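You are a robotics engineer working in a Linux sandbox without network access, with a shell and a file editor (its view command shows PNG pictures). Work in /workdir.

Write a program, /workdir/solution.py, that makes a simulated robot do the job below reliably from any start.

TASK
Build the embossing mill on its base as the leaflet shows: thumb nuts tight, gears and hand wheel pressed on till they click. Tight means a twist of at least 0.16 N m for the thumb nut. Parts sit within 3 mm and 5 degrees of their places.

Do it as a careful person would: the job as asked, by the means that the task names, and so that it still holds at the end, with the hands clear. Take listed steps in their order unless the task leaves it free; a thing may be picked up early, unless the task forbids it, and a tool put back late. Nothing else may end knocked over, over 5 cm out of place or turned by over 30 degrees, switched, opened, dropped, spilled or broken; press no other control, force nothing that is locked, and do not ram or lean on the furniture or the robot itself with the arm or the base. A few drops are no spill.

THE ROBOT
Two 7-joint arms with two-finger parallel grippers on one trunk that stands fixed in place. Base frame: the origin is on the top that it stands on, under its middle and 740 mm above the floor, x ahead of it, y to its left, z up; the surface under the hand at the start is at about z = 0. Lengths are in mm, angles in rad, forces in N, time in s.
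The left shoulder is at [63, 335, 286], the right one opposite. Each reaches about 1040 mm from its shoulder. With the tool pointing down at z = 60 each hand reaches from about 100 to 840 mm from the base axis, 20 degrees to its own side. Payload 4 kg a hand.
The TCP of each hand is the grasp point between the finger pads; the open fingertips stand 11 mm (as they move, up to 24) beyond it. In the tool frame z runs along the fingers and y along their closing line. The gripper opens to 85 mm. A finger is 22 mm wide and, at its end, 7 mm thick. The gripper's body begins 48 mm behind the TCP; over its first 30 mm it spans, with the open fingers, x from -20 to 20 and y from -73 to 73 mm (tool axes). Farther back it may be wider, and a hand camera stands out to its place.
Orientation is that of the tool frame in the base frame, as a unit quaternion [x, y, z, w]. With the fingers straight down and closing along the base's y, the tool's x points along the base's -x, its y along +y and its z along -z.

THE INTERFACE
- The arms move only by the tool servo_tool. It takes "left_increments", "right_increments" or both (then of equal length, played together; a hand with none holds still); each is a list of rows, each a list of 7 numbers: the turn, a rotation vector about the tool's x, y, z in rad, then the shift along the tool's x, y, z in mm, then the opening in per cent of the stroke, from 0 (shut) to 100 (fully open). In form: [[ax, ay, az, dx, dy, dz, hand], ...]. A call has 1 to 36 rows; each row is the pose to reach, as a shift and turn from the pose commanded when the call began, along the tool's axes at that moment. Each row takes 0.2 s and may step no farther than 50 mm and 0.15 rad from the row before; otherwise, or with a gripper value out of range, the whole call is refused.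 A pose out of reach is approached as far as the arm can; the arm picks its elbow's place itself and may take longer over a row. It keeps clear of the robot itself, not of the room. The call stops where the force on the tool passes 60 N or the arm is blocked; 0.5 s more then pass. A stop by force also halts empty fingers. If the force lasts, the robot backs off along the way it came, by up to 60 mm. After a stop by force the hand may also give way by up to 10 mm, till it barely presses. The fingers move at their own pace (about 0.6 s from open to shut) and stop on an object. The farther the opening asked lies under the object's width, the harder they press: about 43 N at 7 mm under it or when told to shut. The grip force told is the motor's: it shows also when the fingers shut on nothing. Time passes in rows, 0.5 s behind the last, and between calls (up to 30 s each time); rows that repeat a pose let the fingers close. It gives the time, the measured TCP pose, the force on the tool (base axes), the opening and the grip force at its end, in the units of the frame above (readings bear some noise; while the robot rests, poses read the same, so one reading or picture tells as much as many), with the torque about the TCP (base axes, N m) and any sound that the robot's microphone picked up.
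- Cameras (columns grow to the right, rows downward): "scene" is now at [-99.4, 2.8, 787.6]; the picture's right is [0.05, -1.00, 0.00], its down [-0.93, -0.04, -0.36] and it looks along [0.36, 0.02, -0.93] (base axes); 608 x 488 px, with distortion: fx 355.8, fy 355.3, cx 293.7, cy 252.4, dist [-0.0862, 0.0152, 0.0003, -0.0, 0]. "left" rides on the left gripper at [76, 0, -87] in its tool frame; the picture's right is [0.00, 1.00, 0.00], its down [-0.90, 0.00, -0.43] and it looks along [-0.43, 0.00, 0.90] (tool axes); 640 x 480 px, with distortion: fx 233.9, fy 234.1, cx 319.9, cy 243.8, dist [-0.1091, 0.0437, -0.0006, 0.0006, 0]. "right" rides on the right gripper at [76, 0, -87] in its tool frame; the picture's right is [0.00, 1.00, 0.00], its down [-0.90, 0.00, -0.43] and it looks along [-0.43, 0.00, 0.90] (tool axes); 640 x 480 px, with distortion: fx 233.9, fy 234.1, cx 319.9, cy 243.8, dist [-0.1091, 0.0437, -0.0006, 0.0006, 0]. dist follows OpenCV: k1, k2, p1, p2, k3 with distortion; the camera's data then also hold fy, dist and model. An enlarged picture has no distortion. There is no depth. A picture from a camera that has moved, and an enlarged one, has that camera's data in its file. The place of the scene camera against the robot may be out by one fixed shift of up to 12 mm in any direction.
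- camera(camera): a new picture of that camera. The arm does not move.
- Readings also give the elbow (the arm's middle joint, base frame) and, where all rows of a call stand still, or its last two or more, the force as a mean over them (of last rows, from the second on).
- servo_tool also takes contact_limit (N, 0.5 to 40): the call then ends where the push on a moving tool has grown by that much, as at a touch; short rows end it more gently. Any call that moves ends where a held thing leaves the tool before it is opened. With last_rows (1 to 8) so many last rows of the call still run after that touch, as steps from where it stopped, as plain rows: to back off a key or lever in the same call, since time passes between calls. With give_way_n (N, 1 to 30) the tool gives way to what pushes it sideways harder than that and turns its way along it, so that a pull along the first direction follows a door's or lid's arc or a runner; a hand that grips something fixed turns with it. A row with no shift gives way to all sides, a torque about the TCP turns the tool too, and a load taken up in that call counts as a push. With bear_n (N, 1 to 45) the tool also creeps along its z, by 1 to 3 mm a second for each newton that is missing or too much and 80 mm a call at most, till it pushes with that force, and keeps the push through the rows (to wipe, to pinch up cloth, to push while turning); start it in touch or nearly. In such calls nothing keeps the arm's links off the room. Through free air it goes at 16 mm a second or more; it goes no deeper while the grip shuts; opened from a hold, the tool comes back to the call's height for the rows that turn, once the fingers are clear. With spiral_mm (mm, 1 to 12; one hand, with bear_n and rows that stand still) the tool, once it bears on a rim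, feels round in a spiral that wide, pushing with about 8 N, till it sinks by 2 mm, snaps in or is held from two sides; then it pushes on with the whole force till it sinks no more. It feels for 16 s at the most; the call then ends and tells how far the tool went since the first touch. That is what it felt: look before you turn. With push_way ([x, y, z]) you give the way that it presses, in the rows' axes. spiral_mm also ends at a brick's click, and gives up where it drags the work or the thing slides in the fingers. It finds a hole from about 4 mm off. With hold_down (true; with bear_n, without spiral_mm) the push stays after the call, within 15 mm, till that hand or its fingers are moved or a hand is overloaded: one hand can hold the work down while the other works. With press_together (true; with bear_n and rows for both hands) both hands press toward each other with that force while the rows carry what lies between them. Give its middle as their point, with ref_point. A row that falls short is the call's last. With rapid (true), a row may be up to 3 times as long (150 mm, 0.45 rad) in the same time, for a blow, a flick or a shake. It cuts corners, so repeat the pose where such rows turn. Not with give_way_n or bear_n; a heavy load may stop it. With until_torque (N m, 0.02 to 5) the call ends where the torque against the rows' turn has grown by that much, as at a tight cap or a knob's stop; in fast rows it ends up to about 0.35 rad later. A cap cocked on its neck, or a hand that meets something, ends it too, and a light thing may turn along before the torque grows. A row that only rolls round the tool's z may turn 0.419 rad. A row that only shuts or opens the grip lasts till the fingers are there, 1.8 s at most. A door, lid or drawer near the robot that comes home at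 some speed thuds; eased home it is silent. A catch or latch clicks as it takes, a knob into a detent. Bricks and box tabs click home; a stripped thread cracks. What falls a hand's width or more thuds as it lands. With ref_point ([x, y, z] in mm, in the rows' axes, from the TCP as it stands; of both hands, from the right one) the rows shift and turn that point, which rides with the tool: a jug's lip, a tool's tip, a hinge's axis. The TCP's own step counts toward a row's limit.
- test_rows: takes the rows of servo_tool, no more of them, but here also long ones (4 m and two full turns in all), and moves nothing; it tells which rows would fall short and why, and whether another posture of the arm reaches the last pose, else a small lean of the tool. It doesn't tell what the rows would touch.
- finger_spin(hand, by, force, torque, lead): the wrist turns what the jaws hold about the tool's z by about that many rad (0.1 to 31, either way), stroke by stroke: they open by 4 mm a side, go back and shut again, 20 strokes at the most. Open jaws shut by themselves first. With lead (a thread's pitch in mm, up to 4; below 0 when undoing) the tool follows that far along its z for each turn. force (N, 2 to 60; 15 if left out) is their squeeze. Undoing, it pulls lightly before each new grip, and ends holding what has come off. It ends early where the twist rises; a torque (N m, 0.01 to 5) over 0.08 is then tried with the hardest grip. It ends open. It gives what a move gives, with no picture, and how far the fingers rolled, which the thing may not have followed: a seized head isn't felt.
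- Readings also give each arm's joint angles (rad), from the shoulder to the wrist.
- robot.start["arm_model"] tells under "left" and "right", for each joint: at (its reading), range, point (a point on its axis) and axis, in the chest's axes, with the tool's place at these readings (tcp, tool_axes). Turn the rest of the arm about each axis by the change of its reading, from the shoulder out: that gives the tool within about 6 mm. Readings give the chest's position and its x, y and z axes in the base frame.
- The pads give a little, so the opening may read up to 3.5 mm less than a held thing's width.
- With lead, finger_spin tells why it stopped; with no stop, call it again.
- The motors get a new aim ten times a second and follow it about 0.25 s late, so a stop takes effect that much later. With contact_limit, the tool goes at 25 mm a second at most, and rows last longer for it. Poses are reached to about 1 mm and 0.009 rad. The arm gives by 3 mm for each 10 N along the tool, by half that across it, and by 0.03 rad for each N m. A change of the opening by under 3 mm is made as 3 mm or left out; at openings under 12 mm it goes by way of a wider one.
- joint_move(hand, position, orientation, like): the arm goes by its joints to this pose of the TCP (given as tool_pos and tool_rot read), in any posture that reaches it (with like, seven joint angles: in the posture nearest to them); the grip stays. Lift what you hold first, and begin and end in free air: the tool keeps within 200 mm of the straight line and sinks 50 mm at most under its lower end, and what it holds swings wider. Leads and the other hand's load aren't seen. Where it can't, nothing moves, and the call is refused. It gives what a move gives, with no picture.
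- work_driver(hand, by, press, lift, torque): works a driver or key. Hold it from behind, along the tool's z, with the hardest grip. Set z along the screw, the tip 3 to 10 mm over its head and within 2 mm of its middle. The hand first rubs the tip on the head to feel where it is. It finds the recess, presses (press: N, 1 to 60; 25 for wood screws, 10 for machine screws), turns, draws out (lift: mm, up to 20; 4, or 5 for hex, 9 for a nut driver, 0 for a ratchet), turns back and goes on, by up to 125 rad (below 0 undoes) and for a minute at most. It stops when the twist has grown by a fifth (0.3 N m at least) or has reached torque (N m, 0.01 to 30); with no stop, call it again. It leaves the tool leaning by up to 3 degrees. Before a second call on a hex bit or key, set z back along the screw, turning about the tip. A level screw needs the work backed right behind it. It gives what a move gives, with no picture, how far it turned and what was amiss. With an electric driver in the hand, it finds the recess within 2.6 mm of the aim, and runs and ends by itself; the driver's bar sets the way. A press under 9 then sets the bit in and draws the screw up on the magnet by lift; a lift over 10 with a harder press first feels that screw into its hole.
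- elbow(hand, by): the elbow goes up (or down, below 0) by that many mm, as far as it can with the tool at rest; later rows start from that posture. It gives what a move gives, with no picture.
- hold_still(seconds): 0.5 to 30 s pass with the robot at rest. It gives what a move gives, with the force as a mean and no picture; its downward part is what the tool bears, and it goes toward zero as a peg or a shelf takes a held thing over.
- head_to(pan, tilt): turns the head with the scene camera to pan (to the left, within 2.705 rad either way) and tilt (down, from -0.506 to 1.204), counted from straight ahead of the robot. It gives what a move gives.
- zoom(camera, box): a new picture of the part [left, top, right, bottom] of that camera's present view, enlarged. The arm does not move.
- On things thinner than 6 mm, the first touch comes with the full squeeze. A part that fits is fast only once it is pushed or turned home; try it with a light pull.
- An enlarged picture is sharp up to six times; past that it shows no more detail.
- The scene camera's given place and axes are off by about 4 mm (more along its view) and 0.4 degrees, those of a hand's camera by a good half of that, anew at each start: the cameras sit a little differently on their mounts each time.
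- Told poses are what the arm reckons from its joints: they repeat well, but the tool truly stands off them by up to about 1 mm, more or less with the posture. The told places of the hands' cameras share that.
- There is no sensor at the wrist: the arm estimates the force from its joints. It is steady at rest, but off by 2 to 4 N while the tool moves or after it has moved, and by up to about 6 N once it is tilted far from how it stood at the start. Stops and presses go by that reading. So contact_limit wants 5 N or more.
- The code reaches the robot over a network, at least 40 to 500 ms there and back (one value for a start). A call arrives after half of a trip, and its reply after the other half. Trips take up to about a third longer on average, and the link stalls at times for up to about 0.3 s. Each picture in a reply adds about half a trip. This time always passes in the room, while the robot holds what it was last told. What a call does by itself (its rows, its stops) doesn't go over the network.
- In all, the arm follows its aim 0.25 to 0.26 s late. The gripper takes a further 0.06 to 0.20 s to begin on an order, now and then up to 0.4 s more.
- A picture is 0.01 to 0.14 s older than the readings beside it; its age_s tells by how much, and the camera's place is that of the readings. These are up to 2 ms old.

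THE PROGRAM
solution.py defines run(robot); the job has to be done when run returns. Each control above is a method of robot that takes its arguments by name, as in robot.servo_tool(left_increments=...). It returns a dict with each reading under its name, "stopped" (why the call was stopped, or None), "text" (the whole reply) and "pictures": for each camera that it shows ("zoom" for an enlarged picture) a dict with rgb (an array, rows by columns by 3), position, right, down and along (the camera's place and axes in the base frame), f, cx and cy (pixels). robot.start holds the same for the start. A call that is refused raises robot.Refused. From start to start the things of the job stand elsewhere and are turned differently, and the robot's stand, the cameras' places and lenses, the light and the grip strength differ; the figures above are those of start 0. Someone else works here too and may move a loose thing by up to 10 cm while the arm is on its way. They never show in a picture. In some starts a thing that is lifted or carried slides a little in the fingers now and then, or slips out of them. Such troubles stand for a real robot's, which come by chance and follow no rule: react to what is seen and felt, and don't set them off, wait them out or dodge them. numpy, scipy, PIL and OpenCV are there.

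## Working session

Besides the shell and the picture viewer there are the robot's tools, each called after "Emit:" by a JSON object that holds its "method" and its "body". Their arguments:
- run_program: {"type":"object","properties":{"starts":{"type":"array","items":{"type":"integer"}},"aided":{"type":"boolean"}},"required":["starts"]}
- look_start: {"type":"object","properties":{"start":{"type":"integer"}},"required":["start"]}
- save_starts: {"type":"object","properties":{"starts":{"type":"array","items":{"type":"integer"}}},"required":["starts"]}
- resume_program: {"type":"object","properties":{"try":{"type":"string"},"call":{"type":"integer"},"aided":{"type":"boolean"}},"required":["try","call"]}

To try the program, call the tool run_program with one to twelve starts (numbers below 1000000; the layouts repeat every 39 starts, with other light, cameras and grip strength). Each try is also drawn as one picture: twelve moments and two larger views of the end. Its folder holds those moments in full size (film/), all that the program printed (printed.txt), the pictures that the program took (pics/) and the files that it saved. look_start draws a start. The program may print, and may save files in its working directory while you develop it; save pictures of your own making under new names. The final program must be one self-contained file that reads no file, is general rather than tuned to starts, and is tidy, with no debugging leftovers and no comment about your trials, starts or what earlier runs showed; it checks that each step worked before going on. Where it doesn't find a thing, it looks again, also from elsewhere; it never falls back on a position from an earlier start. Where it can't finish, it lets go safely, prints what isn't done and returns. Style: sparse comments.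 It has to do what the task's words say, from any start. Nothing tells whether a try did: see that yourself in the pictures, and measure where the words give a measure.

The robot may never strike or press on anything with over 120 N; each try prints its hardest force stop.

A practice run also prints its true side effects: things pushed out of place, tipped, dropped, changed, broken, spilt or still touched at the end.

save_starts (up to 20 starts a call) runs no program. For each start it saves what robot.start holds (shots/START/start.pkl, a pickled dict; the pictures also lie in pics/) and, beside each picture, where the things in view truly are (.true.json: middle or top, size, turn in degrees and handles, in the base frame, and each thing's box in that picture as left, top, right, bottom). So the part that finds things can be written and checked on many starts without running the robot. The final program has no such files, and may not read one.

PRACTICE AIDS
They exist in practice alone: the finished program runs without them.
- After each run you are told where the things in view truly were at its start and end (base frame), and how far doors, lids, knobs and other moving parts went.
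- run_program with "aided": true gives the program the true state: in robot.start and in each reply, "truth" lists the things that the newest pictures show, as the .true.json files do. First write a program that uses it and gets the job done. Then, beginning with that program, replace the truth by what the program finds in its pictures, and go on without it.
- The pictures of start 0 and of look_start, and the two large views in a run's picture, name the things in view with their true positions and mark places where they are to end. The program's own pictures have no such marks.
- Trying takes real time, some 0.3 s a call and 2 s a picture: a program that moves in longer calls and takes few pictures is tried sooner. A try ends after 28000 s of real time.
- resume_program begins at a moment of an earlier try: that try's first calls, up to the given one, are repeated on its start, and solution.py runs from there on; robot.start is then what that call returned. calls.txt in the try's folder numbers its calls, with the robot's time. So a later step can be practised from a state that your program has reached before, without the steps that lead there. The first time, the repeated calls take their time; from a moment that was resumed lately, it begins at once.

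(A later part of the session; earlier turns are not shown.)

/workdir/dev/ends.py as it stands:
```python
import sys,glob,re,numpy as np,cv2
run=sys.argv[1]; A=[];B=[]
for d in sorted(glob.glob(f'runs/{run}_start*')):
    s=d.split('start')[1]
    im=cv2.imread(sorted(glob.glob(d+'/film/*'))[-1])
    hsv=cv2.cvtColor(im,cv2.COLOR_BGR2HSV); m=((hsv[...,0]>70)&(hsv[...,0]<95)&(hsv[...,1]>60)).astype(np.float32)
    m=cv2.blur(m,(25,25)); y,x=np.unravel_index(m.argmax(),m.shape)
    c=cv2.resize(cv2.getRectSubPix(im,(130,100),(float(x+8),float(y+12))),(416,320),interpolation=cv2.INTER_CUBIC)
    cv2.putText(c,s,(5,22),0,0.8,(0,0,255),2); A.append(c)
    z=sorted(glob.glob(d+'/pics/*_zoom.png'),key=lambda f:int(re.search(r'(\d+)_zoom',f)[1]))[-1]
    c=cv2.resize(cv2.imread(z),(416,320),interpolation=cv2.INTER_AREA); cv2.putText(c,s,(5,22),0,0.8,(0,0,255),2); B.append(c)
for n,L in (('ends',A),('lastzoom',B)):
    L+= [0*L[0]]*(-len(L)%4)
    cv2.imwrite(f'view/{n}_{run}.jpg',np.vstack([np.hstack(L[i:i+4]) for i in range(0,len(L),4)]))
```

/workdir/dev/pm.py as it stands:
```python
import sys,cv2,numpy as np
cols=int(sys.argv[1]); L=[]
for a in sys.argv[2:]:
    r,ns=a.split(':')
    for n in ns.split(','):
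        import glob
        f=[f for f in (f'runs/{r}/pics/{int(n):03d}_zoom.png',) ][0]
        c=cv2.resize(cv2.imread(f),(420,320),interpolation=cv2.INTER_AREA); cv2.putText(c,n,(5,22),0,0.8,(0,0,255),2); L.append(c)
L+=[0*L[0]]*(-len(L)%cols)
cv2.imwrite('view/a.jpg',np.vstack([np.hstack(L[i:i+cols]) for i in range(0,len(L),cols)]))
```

Emit:
{"method": "run_program", "body": {"starts": [273,274,275,276,277,278,279,280,281,282,283,284]}}

```text
start 273: the program ran to its end; ended at 1820 s after 616 calls; force stops 0; side effects: none; picture: runs/052_start273/film.png
truly, at the start (base frame, mm): side cheek middle [375.0, -274.0, 20.0], turned -43.0 degrees; side cheek middle [155.0, 246.0, 20.0], turned 115.0 degrees; white bearing middle [68.0, -146.0, 20.0], turned 89.0 degrees; white bearing middle [-133.0, 101.0, 20.0], turned 152.0 degrees; black bearing middle [47.0, 138.0, 9.0], turned -31.0 degrees; black bearing middle [-68.0, -124.0, 9.0], turned -124.0 degrees; pressure pad middle [133.0, -14.0, 4.0], turned 80.0 degrees; pressure pad middle [-77.0, 157.0, 4.0], turned 51.0 degrees; feed table middle [244.0, 367.0, 28.0], turned 92.0 degrees; feed table middle [241.0, 96.0, 28.0], turned 118.0 degrees; plain roller middle [387.0, -80.0, 22.0], turned -121.0 degrees; patterned roller middle [422.0, -17.0, 22.0], turned -122.0 degrees; top bridge middle [553.0, -221.0, 16.0], turned 42.0 degrees; thumb nut middle [285.0, -370.0, 9.0], turned 45.0 degrees; thumb nut middle [167.0, -171.0, 9.0], turned 89.0 degrees; thumb nut middle [233.0, -258.0, 9.0], turned -68.0 degrees
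truly, at the end (base frame, mm): side cheek middle [225.0, -85.0, 34.0], turned -45.0 degrees; side cheek middle [324.0, -185.0, 34.0], turned 135.0 degrees; white bearing middle [225.0, -86.0, 74.0], turned 135.0 degrees; white bearing middle [324.0, -185.0, 74.0], turned -45.0 degrees; black bearing middle [224.0, -86.0, 103.0], turned -45.0 degrees; black bearing middle [324.0, -185.0, 103.0], turned -45.0 degrees; pressure pad middle [225.0, -86.0, 115.0], turned 135.0 degrees; pressure pad middle [324.0, -185.0, 115.0], turned -46.0 degrees; feed table middle [239.0, -172.0, 42.0], turned 134.0 degrees; feed table middle [310.0, -101.0, 42.0], turned 135.0 degrees; plain roller middle [284.0, -145.0, 54.0], turned -135.0 degrees; patterned roller middle [277.0, -138.0, 93.0], turned -134.0 degrees; top bridge middle [274.0, -135.0, 135.0], turned -45.0 degrees; thumb nut middle [345.0, -164.0, 137.0], turned 47.0 degrees; thumb nut middle [204.0, -107.0, 137.0], turned 92.0 degrees; thumb nut middle [246.0, -65.0, 137.0], turned -65.0 degrees
the left arm has no free way; trying again
The mill is built.

start 274: the program ran to its end; ended at 1929 s after 676 calls; force stops 0; side effects: none; picture: runs/052_start274/film.png
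truly, at the start (base frame, mm): side cheek middle [401.0, 342.0, 20.0], turned 137.0 degrees; side cheek middle [454.0, 461.0, 20.0], turned -28.0 degrees; white bearing middle [295.0, 595.0, 20.0], turned 116.0 degrees; white bearing middle [362.0, 451.0, 20.0], turned 90.0 degrees; black bearing middle [206.0, 206.0, 9.0], turned 156.0 degrees; black bearing middle [566.0, 452.0, 9.0], turned 140.0 degrees; pressure pad middle [246.0, 362.0, 4.0], turned 9.0 degrees; pressure pad middle [156.0, 466.0, 4.0], turned 93.0 degrees; feed table middle [490.0, 330.0, 28.0], turned -89.0 degrees; feed table middle [565.0, 573.0, 28.0], turned 122.0 degrees; plain roller middle [416.0, 124.0, 22.0], turned 178.0 degrees; patterned roller middle [488.0, 125.0, 22.0], turned 177.0 degrees; top bridge middle [410.0, -250.0, 16.0], turned 110.0 degrees; thumb nut middle [260.0, 241.0, 9.0], turned -91.0 degrees; thumb nut middle [227.0, -9.0, 9.0], turned 135.0 degrees; thumb nut middle [424.0, -48.0, 9.0], turned -176.0 degrees
truly, at the end (base frame, mm): side cheek middle [299.0, 40.0, 34.0], turned 90.0 degrees; side cheek middle [298.0, 181.0, 34.0], turned -90.0 degrees; white bearing middle [299.0, 40.0, 74.0], turned 90.0 degrees; white bearing middle [298.0, 181.0, 74.0], turned 90.0 degrees; black bearing middle [299.0, 40.0, 103.0], turned 90.0 degrees; black bearing middle [298.0, 181.0, 103.0], turned 90.0 degrees; pressure pad middle [298.0, 180.0, 115.0], turned 90.0 degrees; pressure pad middle [299.0, 40.0, 115.0], turned 90.0 degrees; feed table middle [348.0, 110.0, 42.0], turned -90.0 degrees; feed table middle [248.0, 110.0, 42.0], turned 90.0 degrees; plain roller middle [298.0, 97.0, 54.0], turned -180.0 degrees; patterned roller middle [298.0, 106.0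, 93.0], turned 0.0 degrees; top bridge middle [298.0, 110.0, 135.0], turned 90.0 degrees; thumb nut middle [268.0, 40.0, 137.0], turned -89.0 degrees; thumb nut middle [328.0, 180.0, 137.0], turned 135.0 degrees; thumb nut middle [268.0, 180.0, 137.0], turned -175.0 degrees
the fingers did not close on the feed table; trying again
The mill is built.

start 275: the program ran to its end; ended at 1770 s after 536 calls; force stops 0; side effects: none; picture: runs/052_start275/film.png
truly, at the start (base frame, mm): side cheek middle [448.0, 270.0, 20.0], turned -179.0 degrees; side cheek middle [267.0, -37.0, 20.0], turned 106.0 degrees; white bearing middle [193.0, 249.0, 20.0], turned -45.0 degrees; white bearing middle [100.0, 140.0, 20.0], turned -43.0 degrees; black bearing middle [114.0, 30.0, 9.0], turned 2.0 degrees; black bearing middle [224.0, 39.0, 9.0], turned -56.0 degrees; pressure pad middle [304.0, 239.0, 4.0], turned 68.0 degrees; pressure pad middle [223.0, 144.0, 4.0], turned -50.0 degrees; feed table middle [500.0, 50.0, 28.0], turned -89.0 degrees; feed table middle [390.0, -2.0, 28.0], turned 179.0 degrees; plain roller middle [415.0, -223.0, 22.0], turned -165.0 degrees; patterned roller middle [485.0, -202.0, 22.0], turned -167.0 degrees; top bridge middle [555.0, -557.0, 16.0], turned 135.0 degrees; thumb nut middle [243.0, -306.0, 9.0], turned -1.0 degrees; thumb nut middle [264.0, -360.0, 9.0], turned -170.0 degrees; thumb nut middle [326.0, -351.0, 9.0], turned 17.0 degrees
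truly, at the end (base frame, mm): side cheek middle [298.0, -260.0, 34.0], turned -90.0 degrees; side cheek middle [298.0, -119.0, 34.0], turned 90.0 degrees; white bearing middle [298.0, -259.0, 74.0], turned -90.0 degrees; white bearing middle [298.0, -119.0, 74.0], turned -90.0 degrees; black bearing middle [298.0, -259.0, 103.0], turned -90.0 degrees; black bearing middle [299.0, -119.0, 103.0], turned -90.0 degrees; pressure pad middle [297.0, -119.0, 115.0], turned 90.0 degrees; pressure pad middle [299.0, -259.0, 115.0], turned -90.0 degrees; feed table middle [248.0, -189.0, 42.0], turned 91.0 degrees; feed table middle [349.0, -190.0, 42.0], turned 90.0 degrees; plain roller middle [298.0, -203.0, 54.0], turned 180.0 degrees; patterned roller middle [298.0, -194.0, 93.0], turned -179.0 degrees; top bridge middle [298.0, -190.0, 135.0], turned 90.0 degrees; thumb nut middle [328.0, -260.0, 137.0], turned 0.0 degrees; thumb nut middle [268.0, -260.0, 137.0], turned -169.0 degrees; thumb nut middle [268.0, -120.0, 137.0], turned 16.0 degrees
The mill is built.

start 276: the program ran to its end; ended at 1948 s after 701 calls; force stops 0; side effects: none; picture: runs/052_start276/film.png
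truly, at the start (base frame, mm): side cheek middle [161.0, 395.0, 20.0], turned -92.0 degrees; side cheek middle [389.0, 471.0, 20.0], turned -119.0 degrees; white bearing middle [238.0, 273.0, 20.0], turned -82.0 degrees; white bearing middle [73.0, 212.0, 20.0], turned -15.0 degrees; black bearing middle [161.0, 61.0, 9.0], turned -39.0 degrees; black bearing middle [333.0, 346.0, 9.0], turned 69.0 degrees; pressure pad middle [470.0, 174.0, 4.0], turned -121.0 degrees; pressure pad middle [520.0, 282.0, 4.0], turned 175.0 degrees; feed table middle [282.0, 207.0, 28.0], turned -9.0 degrees; feed table middle [534.0, 440.0, 28.0], turned 166.0 degrees; plain roller middle [433.0, -18.0, 22.0], turned -178.0 degrees; patterned roller middle [506.0, -12.0, 22.0], turned -179.0 degrees; top bridge middle [462.0, -357.0, 16.0], turned 107.0 degrees; thumb nut middle [321.0, -351.0, 9.0], turned 106.0 degrees; thumb nut middle [166.0, -107.0, 9.0], turned 44.0 degrees; thumb nut middle [221.0, -145.0, 9.0], turned 27.0 degrees
truly, at the end (base frame, mm): side cheek middle [299.0, -60.0, 34.0], turned -90.0 degrees; side cheek middle [298.0, 81.0, 34.0], turned -90.0 degrees; white bearing middle [298.0, 81.0, 74.0], turned -90.0 degrees; white bearing middle [299.0, -59.0, 74.0], turned -90.0 degrees; black bearing middle [299.0, -60.0, 103.0], turned -90.0 degrees; black bearing middle [299.0, 81.0, 103.0], turned 90.0 degrees; pressure pad middle [298.0, -60.0, 115.0], turned -90.0 degrees; pressure pad middle [299.0, 81.0, 115.0], turned 90.0 degrees; feed table middle [248.0, 10.0, 42.0], turned -90.0 degrees; feed table middle [348.0, 10.0, 42.0], turned 90.0 degrees; plain roller middle [298.0, -3.0, 54.0], turned -1.0 degrees; patterned roller middle [298.0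, 6.0, 93.0], turned -179.0 degrees; top bridge middle [298.0, 9.0, 135.0], turned 90.0 degrees; thumb nut middle [328.0, -60.0, 137.0], turned 105.0 degrees; thumb nut middle [268.0, 80.0, 137.0], turned 43.0 degrees; thumb nut middle [268.0, -60.0, 137.0], turned 29.0 degrees
The mill is built.

start 277: the program ran to its end; ended at 1932 s after 540 calls; force stops 0; side effects: none; picture: runs/052_start277/film.png
truly, at the start (base frame, mm): side cheek middle [290.0, 300.0, 20.0], turned -158.0 degrees; side cheek middle [409.0, 500.0, 20.0], turned -50.0 degrees; white bearing middle [42.0, 155.0, 20.0], turned 81.0 degrees; white bearing middle [397.0, 436.0, 20.0], turned 88.0 degrees; black bearing middle [553.0, 433.0, 9.0], turned -18.0 degrees; black bearing middle [200.0, 384.0, 9.0], turned 60.0 degrees; pressure pad middle [433.0, 366.0, 4.0], turned 63.0 degrees; pressure pad middle [134.0, 219.0, 4.0], turned -61.0 degrees; feed table middle [492.0, 182.0, 28.0], turned -83.0 degrees; feed table middle [312.0, 161.0, 28.0], turned -90.0 degrees; plain roller middle [425.0, 1.0, 22.0], turned -179.0 degrees; patterned roller middle [498.0, 5.0, 22.0], turned 179.0 degrees; top bridge middle [492.0, -342.0, 16.0], turned -7.0 degrees; thumb nut middle [476.0, -148.0, 9.0], turned -82.0 degrees; thumb nut middle [478.0, -448.0, 9.0], turned 120.0 degrees; thumb nut middle [365.0, -167.0, 9.0], turned 175.0 degrees
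truly, at the end (base frame, mm): side cheek middle [299.0, -60.0, 34.0], turned -89.0 degrees; side cheek middle [298.0, 81.0, 34.0], turned -90.0 degrees; white bearing middle [299.0, -60.0, 74.0], turned 90.0 degrees; white bearing middle [298.0, 81.0, 74.0], turned 90.0 degrees; black bearing middle [298.0, 81.0, 103.0], turned -90.0 degrees; black bearing middle [299.0, -59.0, 103.0], turned 90.0 degrees; pressure pad middle [298.0, 80.0, 115.0], turned 90.0 degrees; pressure pad middle [299.0, -60.0, 115.0], turned -90.0 degrees; feed table middle [248.0, 10.0, 42.0], turned -90.0 degrees; feed table middle [348.0, 11.0, 42.0], turned -90.0 degrees; plain roller middle [298.0, -3.0, 54.0], turned -178.0 degrees; patterned roller middle [298.0, 6.0, 93.0], turned -179.0 degrees; top bridge middle [298.0, 10.0, 135.0], turned -90.0 degrees; thumb nut middle [268.0, -60.0, 137.0], turned -80.0 degrees; thumb nut middle [268.0, 80.0, 137.0], turned 123.0 degrees; thumb nut middle [328.0, 80.0, 137.0], turned 179.0 degrees
the fingers did not close on the white bearing; trying again
The mill is built.

start 278: the program ran to its end; ended at 2096 s after 651 calls; force stops 0; side effects: none; picture: runs/052_start278/film.png
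truly, at the start (base frame, mm): side cheek middle [156.0, 52.0, 20.0], turned 3.0 degrees; side cheek middle [98.0, 198.0, 20.0], turned 22.0 degrees; white bearing middle [133.0, -70.0, 20.0], turned -9.0 degrees; white bearing middle [380.0, 298.0, 20.0], turned 78.0 degrees; black bearing middle [564.0, 339.0, 9.0], turned -76.0 degrees; black bearing middle [206.0, 151.0, 9.0], turned -34.0 degrees; pressure pad middle [214.0, 298.0, 4.0], turned -125.0 degrees; pressure pad middle [491.0, 175.0, 4.0], turned 58.0 degrees; feed table middle [326.0, 419.0, 28.0], turned 139.0 degrees; feed table middle [366.0, 190.0, 28.0], turned -14.0 degrees; plain roller middle [359.0, -114.0, 22.0], turned 179.0 degrees; patterned roller middle [431.0, -113.0, 22.0], turned 177.0 degrees; top bridge middle [453.0, -445.0, 16.0], turned 102.0 degrees; thumb nut middle [376.0, -255.0, 9.0], turned 78.0 degrees; thumb nut middle [223.0, -262.0, 9.0], turned 90.0 degrees; thumb nut middle [353.0, -493.0, 9.0], turned 140.0 degrees
truly, at the end (base frame, mm): side cheek middle [248.0, 31.0, 34.0], turned 90.0 degrees; side cheek middle [248.0, -110.0, 34.0], turned 90.0 degrees; white bearing middle [248.0, 31.0, 74.0], turned -90.0 degrees; white bearing middle [248.0, -109.0, 74.0], turned 90.0 degrees; black bearing middle [248.0, 31.0, 103.0], turned -90.0 degrees; black bearing middle [248.0, -109.0, 103.0], turned -90.0 degrees; pressure pad middle [247.0, 30.0, 115.0], turned -90.0 degrees; pressure pad middle [248.0, -109.0, 115.0], turned 90.0 degrees; feed table middle [298.0, -40.0, 42.0], turned 90.0 degrees; feed table middle [199.0, -39.0, 42.0], turned 90.0 degrees; plain roller middle [248.0, -53.0, 54.0], turned -179.0 degrees; patterned roller middle [248.0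, -44.0, 93.0], turned -180.0 degrees; top bridge middle [248.0, -40.0, 135.0], turned 90.0 degrees; thumb nut middle [278.0, 30.0, 137.0], turned 75.0 degrees; thumb nut middle [278.0, -110.0, 137.0], turned 91.0 degrees; thumb nut middle [218.0, 30.0, 137.0], turned 138.0 degrees
the feed table left the fingers; trying again
the feed table left the fingers; trying again
The mill is built.

start 279: the program ran to its end; ended at 1884 s after 566 calls; force stops 0; side effects: none; picture: runs/052_start279/film.png
truly, at the start (base frame, mm): side cheek middle [166.0, -199.0, 20.0], turned 118.0 degrees; side cheek middle [610.0, 118.0, 20.0], turned 175.0 degrees; white bearing middle [95.0, -34.0, 20.0], turned -13.0 degrees; white bearing middle [205.0, -2.0, 20.0], turned 71.0 degrees; black bearing middle [158.0, 146.0, 9.0], turned -160.0 degrees; black bearing middle [433.0, 76.0, 9.0], turned -70.0 degrees; pressure pad middle [523.0, 111.0, 4.0], turned 27.0 degrees; pressure pad middle [327.0, 15.0, 4.0], turned -5.0 degrees; feed table middle [510.0, -22.0, 28.0], turned -88.0 degrees; feed table middle [553.0, 247.0, 28.0], turned -162.0 degrees; plain roller middle [437.0, -205.0, 22.0], turned -175.0 degrees; patterned roller middle [509.0, -196.0, 22.0], turned -177.0 degrees; top bridge middle [496.0, -603.0, 16.0], turned 2.0 degrees; thumb nut middle [465.0, -407.0, 9.0], turned -117.0 degrees; thumb nut middle [316.0, -464.0, 9.0], turned 79.0 degrees; thumb nut middle [448.0, -354.0, 9.0], turned -138.0 degrees
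truly, at the end (base frame, mm): side cheek middle [298.0, -119.0, 34.0], turned 90.0 degrees; side cheek middle [298.0, -260.0, 34.0], turned 90.0 degrees; white bearing middle [298.0, -260.0, 74.0], turned -90.0 degrees; white bearing middle [298.0, -119.0, 74.0], turned 90.0 degrees; black bearing middle [298.0, -119.0, 103.0], turned 90.0 degrees; black bearing middle [298.0, -259.0, 103.0], turned -90.0 degrees; pressure pad middle [298.0, -119.0, 115.0], turned 90.0 degrees; pressure pad middle [299.0, -260.0, 115.0], turned -90.0 degrees; feed table middle [348.0, -190.0, 42.0], turned -90.0 degrees; feed table middle [248.0, -190.0, 42.0], turned 90.0 degrees; plain roller middle [298.0, -203.0, 54.0], turned -177.0 degrees; patterned roller middle [298.0, -194.0, 93.0], turned -179.0 degrees; top bridge middle [297.0, -190.0, 135.0], turned 90.0 degrees; thumb nut middle [268.0, -120.0, 137.0], turned -116.0 degrees; thumb nut middle [328.0, -260.0, 137.0], turned 78.0 degrees; thumb nut middle [328.0, -120.0, 137.0], turned -137.0 degrees
The mill is built.

start 280: the program ran to its end; ended at 3933 s after 2045 calls; force stops 0; side effects: none; picture: runs/052_start280/film.png
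truly, at the start (base frame, mm): side cheek middle [117.0, 52.0, 20.0], turned 82.0 degrees; side cheek middle [86.0, -131.0, 20.0], turned 39.0 degrees; white bearing middle [167.0, 226.0, 20.0], turned -6.0 degrees; white bearing middle [387.0, 133.0, 20.0], turned -87.0 degrees; black bearing middle [197.0, -83.0, 9.0], turned 108.0 degrees; black bearing middle [336.0, 6.0, 9.0], turned -44.0 degrees; pressure pad middle [546.0, 99.0, 4.0], turned 104.0 degrees; pressure pad middle [417.0, 42.0, 4.0], turned 151.0 degrees; feed table middle [401.0, 256.0, 28.0], turned 125.0 degrees; feed table middle [595.0, 197.0, 28.0], turned -103.0 degrees; plain roller middle [421.0, -178.0, 22.0], turned -163.0 degrees; patterned roller middle [489.0, -153.0, 22.0], turned -164.0 degrees; top bridge middle [475.0, -439.0, 16.0], turned -93.0 degrees; thumb nut middle [390.0, -639.0, 9.0], turned 6.0 degrees; thumb nut middle [178.0, -258.0, 9.0], turned -171.0 degrees; thumb nut middle [294.0, -487.0, 9.0], turned -147.0 degrees
truly, at the end (base frame, mm): side cheek middle [298.0, -260.0, 34.0], turned 90.0 degrees; side cheek middle [298.0, -120.0, 34.0], turned 90.0 degrees; white bearing middle [298.0, -260.0, 74.0], turned 90.0 degrees; white bearing middle [298.0, -120.0, 74.0], turned -90.0 degrees; black bearing middle [298.0, -260.0, 103.0], turned -90.0 degrees; black bearing middle [298.0, -120.0, 103.0], turned -90.0 degrees; pressure pad middle [298.0, -120.0, 115.0], turned 90.0 degrees; pressure pad middle [297.0, -260.0, 115.0], turned 89.0 degrees; feed table middle [248.0, -190.0, 42.0], turned 90.0 degrees; feed table middle [348.0, -190.0, 42.0], turned -90.0 degrees; plain roller middle [298.0, -204.0, 54.0], turned 180.0 degrees; patterned roller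 middle [298.0, -196.0, 93.0], turned 180.0 degrees; top bridge middle [297.0, -190.0, 135.0], turned -90.0 degrees; thumb nut middle [328.0, -120.0, 137.0], turned 6.0 degrees; thumb nut middle [328.0, -260.0, 137.0], turned -168.0 degrees; thumb nut middle [268.0, -120.0, 137.0], turned -149.0 degrees
the white bearing left the fingers; trying again
the black bearing left the fingers; trying again
the top bridge left the fingers; trying again
the right elbow has no room; trying another way
the thumb nut left the fingers; trying again
no hand can take the thumb nut; trying again
no hand can take the thumb nut; trying again
no hand can take the thumb nut; trying again
no hand can take the thumb nut; trying again
no hand can take the thumb nut; trying again
no hand can take the thumb nut; trying again
no hand can take the thumb nut; trying again
no hand can take the thumb nut; trying again
no hand can take the thumb nut; trying again
no hand can take the thumb nut; trying again
no hand can take the thumb nut; trying again
no hand can take the thumb nut; trying again
no hand can take the thumb nut; trying again
Stopped: the thumb nut takes too long.
Not fitted: 1 x thumb nut, 1 x yellow gear, 1 x blue gear, 1 x hand wheel.

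start 281: the program ran to its end; ended at 2063 s after 633 calls; force stops 0; side effects: none; picture: runs/052_start281/film.png
truly, at the start (base frame, mm): side cheek middle [174.0, 368.0, 20.0], turned 9.0 degrees; side cheek middle [303.0, 291.0, 20.0], turned -93.0 degrees; white bearing middle [231.0, 554.0, 20.0], turned -174.0 degrees; white bearing middle [496.0, 506.0, 20.0], turned 84.0 degrees; black bearing middle [329.0, 559.0, 9.0], turned -153.0 degrees; black bearing middle [150.0, 224.0, 9.0], turned 8.0 degrees; pressure pad middle [576.0, 413.0, 4.0], turned 38.0 degrees; pressure pad middle [259.0, 370.0, 4.0], turned -178.0 degrees; feed table middle [479.0, 316.0, 28.0], turned -76.0 degrees; feed table middle [440.0, 437.0, 28.0], turned 169.0 degrees; plain roller middle [426.0, 132.0, 22.0], turned -176.0 degrees; patterned roller middle [498.0, 141.0, 22.0], turned -177.0 degrees; top bridge middle [512.0, -204.0, 16.0], turned -166.0 degrees; thumb nut middle [487.0, -20.0, 9.0], turned -65.0 degrees; thumb nut middle [410.0, -300.0, 9.0], turned 84.0 degrees; thumb nut middle [241.0, -192.0, 9.0], turned 145.0 degrees
truly, at the end (base frame, mm): side cheek middle [298.0, 181.0, 34.0], turned -90.0 degrees; side cheek middle [298.0, 40.0, 34.0], turned -90.0 degrees; white bearing middle [298.0, 40.0, 74.0], turned -90.0 degrees; white bearing middle [298.0, 181.0, 74.0], turned 90.0 degrees; black bearing middle [297.0, 181.0, 103.0], turned -90.0 degrees; black bearing middle [298.0, 41.0, 103.0], turned 90.0 degrees; pressure pad middle [297.0, 180.0, 115.0], turned 90.0 degrees; pressure pad middle [298.0, 40.0, 115.0], turned -90.0 degrees; feed table middle [349.0, 110.0, 42.0], turned -90.0 degrees; feed table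 middle [248.0, 110.0, 42.0], turned 90.0 degrees; plain roller middle [298.0, 97.0, 54.0], turned -178.0 degrees; patterned roller middle [298.0, 106.0, 93.0], turned -179.0 degrees; top bridge middle [297.0, 110.0, 135.0], turned -90.0 degrees; thumb nut middle [268.0, 180.0, 137.0], turned -61.0 degrees; thumb nut middle [328.0, 180.0, 137.0], turned 81.0 degrees; thumb nut middle [328.0, 40.0, 137.0], turned 151.0 degrees
the right arm has no free way; trying again
The mill is built.

start 282: the program ran to its end; ended at 2314 s after 787 calls; force stops 0; side effects: none; picture: runs/052_start282/film.png
truly, at the start (base frame, mm): side cheek middle [208.0, 72.0, 20.0], turned -86.0 degrees; side cheek middle [174.0, -9.0, 20.0], turned -23.0 degrees; white bearing middle [401.0, 123.0, 20.0], turned -80.0 degrees; white bearing middle [269.0, 222.0, 20.0], turned -76.0 degrees; black bearing middle [417.0, 432.0, 9.0], turned -98.0 degrees; black bearing middle [397.0, 358.0, 9.0], turned -122.0 degrees; pressure pad middle [452.0, 68.0, 4.0], turned -87.0 degrees; pressure pad middle [225.0, 281.0, 4.0], turned -102.0 degrees; feed table middle [644.0, 229.0, 28.0], turned 90.0 degrees; feed table middle [403.0, 242.0, 28.0], turned 119.0 degrees; plain roller middle [437.0, -104.0, 22.0], turned -175.0 degrees; patterned roller middle [509.0, -95.0, 22.0], turned -177.0 degrees; top bridge middle [165.0, -560.0, 16.0], turned 0.0 degrees; thumb nut middle [342.0, -334.0, 9.0], turned 35.0 degrees; thumb nut middle [284.0, -360.0, 9.0], turned -177.0 degrees; thumb nut middle [512.0, -495.0, 9.0], turned -155.0 degrees
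truly, at the end (base frame, mm): side cheek middle [298.0, -160.0, 34.0], turned -90.0 degrees; side cheek middle [298.0, -19.0, 34.0], turned -90.0 degrees; white bearing middle [298.0, -160.0, 74.0], turned -90.0 degrees; white bearing middle [298.0, -19.0, 74.0], turned -90.0 degrees; black bearing middle [298.0, -19.0, 103.0], turned -90.0 degrees; black bearing middle [298.0, -159.0, 103.0], turned -90.0 degrees; pressure pad middle [298.0, -20.0, 115.0], turned -90.0 degrees; pressure pad middle [298.0, -160.0, 115.0], turned -90.0 degrees; feed table middle [348.0, -90.0, 42.0], turned 90.0 degrees; feed table middle [248.0, -90.0, 42.0], turned -90.0 degrees; plain roller middle [298.0, -103.0, 54.0], turned -1.0 degrees; patterned roller middle [298.0, -94.0, 93.0], turned -179.0 degrees; top bridge middle [298.0, -90.0, 135.0], turned 90.0 degrees; thumb nut middle [268.0, -160.0, 137.0], turned -166.0 degrees; thumb nut middle [328.0, -160.0, 137.0], turned -178.0 degrees; thumb nut middle [268.0, -20.0, 137.0], turned -157.0 degrees
the feed table left the fingers; trying again
the thumb nut left the fingers; trying again
The mill is built.

start 283: the program ran to its end; ended at 2041 s after 732 calls; force stops 0; side effects: none; picture: runs/052_start283/film.png
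truly, at the start (base frame, mm): side cheek middle [245.0, -62.0, 20.0], turned 20.0 degrees; side cheek middle [427.0, 595.0, 20.0], turned -98.0 degrees; white bearing middle [195.0, 544.0, 20.0], turned -94.0 degrees; white bearing middle [171.0, 216.0, 20.0], turned 97.0 degrees; black bearing middle [252.0, 296.0, 9.0], turned -31.0 degrees; black bearing middle [361.0, 280.0, 9.0], turned 48.0 degrees; pressure pad middle [226.0, 403.0, 4.0], turned 65.0 degrees; pressure pad middle [349.0, 421.0, 4.0], turned 135.0 degrees; feed table middle [488.0, 317.0, 28.0], turned -86.0 degrees; feed table middle [601.0, 449.0, 28.0], turned -38.0 degrees; plain roller middle [415.0, 76.0, 22.0], turned -164.0 degrees; patterned roller middle [484.0, 98.0, 22.0], turned -166.0 degrees; top bridge middle [429.0, -223.0, 16.0], turned -122.0 degrees; thumb nut middle [93.0, -233.0, 9.0], turned -144.0 degrees; thumb nut middle [146.0, 111.0, 9.0], turned -58.0 degrees; thumb nut middle [514.0, -33.0, 9.0], turned -146.0 degrees
truly, at the end (base frame, mm): side cheek middle [298.0, 40.0, 34.0], turned 90.0 degrees; side cheek middle [298.0, 181.0, 34.0], turned -90.0 degrees; white bearing middle [297.0, 40.0, 74.0], turned -90.0 degrees; white bearing middle [298.0, 181.0, 74.0], turned 90.0 degrees; black bearing middle [297.0, 40.0, 103.0], turned -90.0 degrees; black bearing middle [298.0, 181.0, 103.0], turned -90.0 degrees; pressure pad middle [297.0, 40.0, 115.0], turned 90.0 degrees; pressure pad middle [299.0, 180.0, 115.0], turned 91.0 degrees; feed table middle [349.0, 110.0, 42.0], turned -90.0 degrees; feed table middle [248.0, 109.0, 42.0], turned -90.0 degrees; plain roller middle [298.0, 97.0, 54.0], turned 180.0 degrees; patterned roller middle [297.0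, 106.0, 93.0], turned -180.0 degrees; top bridge middle [297.0, 110.0, 135.0], turned -90.0 degrees; thumb nut middle [268.0, 40.0, 137.0], turned -141.0 degrees; thumb nut middle [268.0, 180.0, 137.0], turned -58.0 degrees; thumb nut middle [328.0, 180.0, 137.0], turned -142.0 degrees
the white bearing left the fingers; trying again
the black bearing left the fingers; trying again
the thumb nut left the fingers; trying again
The mill is built.

start 284: the program ran to its end; ended at 2172 s after 698 calls; force stops 0; side effects: none; picture: runs/052_start284/film.png
truly, at the start (base frame, mm): side cheek middle [440.0, 222.0, 20.0], turned 88.0 degrees; side cheek middle [329.0, 270.0, 20.0], turned -57.0 degrees; white bearing middle [159.0, 214.0, 20.0], turned -44.0 degrees; white bearing middle [540.0, 506.0, 20.0], turned 72.0 degrees; black bearing middle [225.0, -20.0, 9.0], turned 110.0 degrees; black bearing middle [188.0, 504.0, 9.0], turned 111.0 degrees; pressure pad middle [277.0, 490.0, 4.0], turned -1.0 degrees; pressure pad middle [370.0, 401.0, 4.0], turned -164.0 degrees; feed table middle [472.0, 339.0, 28.0], turned -92.0 degrees; feed table middle [642.0, 433.0, 28.0], turned -3.0 degrees; plain roller middle [420.0, 84.0, 22.0], turned 179.0 degrees; patterned roller middle [492.0, 86.0, 22.0], turned 177.0 degrees; top bridge middle [443.0, -171.0, 16.0], turned -59.0 degrees; thumb nut middle [295.0, -82.0, 9.0], turned -112.0 degrees; thumb nut middle [184.0, -182.0, 9.0], turned 76.0 degrees; thumb nut middle [323.0, -7.0, 9.0], turned 72.0 degrees
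truly, at the end (base frame, mm): side cheek middle [299.0, 40.0, 34.0], turned 90.0 degrees; side cheek middle [299.0, 181.0, 34.0], turned -90.0 degrees; white bearing middle [299.0, 40.0, 74.0], turned -90.0 degrees; white bearing middle [298.0, 181.0, 74.0], turned 90.0 degrees; black bearing middle [299.0, 41.0, 103.0], turned 90.0 degrees; black bearing middle [298.0, 181.0, 103.0], turned -90.0 degrees; pressure pad middle [298.0, 41.0, 115.0], turned -90.0 degrees; pressure pad middle [298.0, 181.0, 115.0], turned -90.0 degrees; feed table middle [348.0, 110.0, 42.0], turned -90.0 degrees; feed table middle [248.0, 110.0, 42.0], turned -90.0 degrees; plain roller middle [299.0, 97.0, 54.0], turned -180.0 degrees; patterned roller middle [299.0, 106.0, 93.0], turned -179.0 degrees; top bridge middle [298.0, 110.0, 135.0], turned -90.0 degrees; thumb nut middle [268.0, 180.0, 137.0], turned -109.0 degrees; thumb nut middle [328.0, 180.0, 137.0], turned 75.0 degrees; thumb nut middle [268.0, 40.0, 137.0], turned 71.0 degrees
the fingers did not close on the white bearing; trying again
the black bearing left the fingers; trying again
The mill is built.
```

```bash
cd /workdir && cmp solution.py bak/final_cand_052.py && cmp solution.py runs/052_start273/solution.py && cp solution.py bak/final_052.py && OMP_NUM_THREADS=1 python3 dev/ends.py 052; grep -c "left the fingers" runs/052_*/printed.txt; grep -c "did not close" runs/052_*/printed.txt | grep -v :0; L=$(ls runs/052_start280/pics | grep zoom.png | sed 's/_zoom.png//' | sort -n | tail -48 | awk 'NR%4==1' | paste -sd,); python3 dev/pm.py 4 052_start280:$L; grep -n "open(\|pickle\|truth" solution.py; grep -n "#" solution.py | grep -v -- "-----" | cut -c1-170
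```

```text
runs/052_start273/printed.txt:0
runs/052_start274/printed.txt:0
runs/052_start275/printed.txt:0
runs/052_start276/printed.txt:0
runs/052_start277/printed.txt:0
runs/052_start278/printed.txt:2
runs/052_start279/printed.txt:0
runs/052_start280/printed.txt:4
runs/052_start281/printed.txt:0
runs/052_start282/printed.txt:2
runs/052_start283/printed.txt:3
runs/052_start284/printed.txt:1
runs/052_start274/printed.txt:1
runs/052_start277/printed.txt:1
runs/052_start284/printed.txt:1
351:# Mill frame: origin under the middle of the base, x along the feed, y along the rollers, the gears at -y.
527:# Ranges of lightness, redness and blueness, as logarithms of the ratio to the bench top's own colour.
570:            # Where the picture is clipped, the pale colours look alike.
1048:        # Glare can bleach the end that no wall shades.
1296:                # What the fingertips only pushed on counts as held, so its parting ends the call.
2109:                # Parts close to the mill go first, since they get harder to reach as it grows.
```

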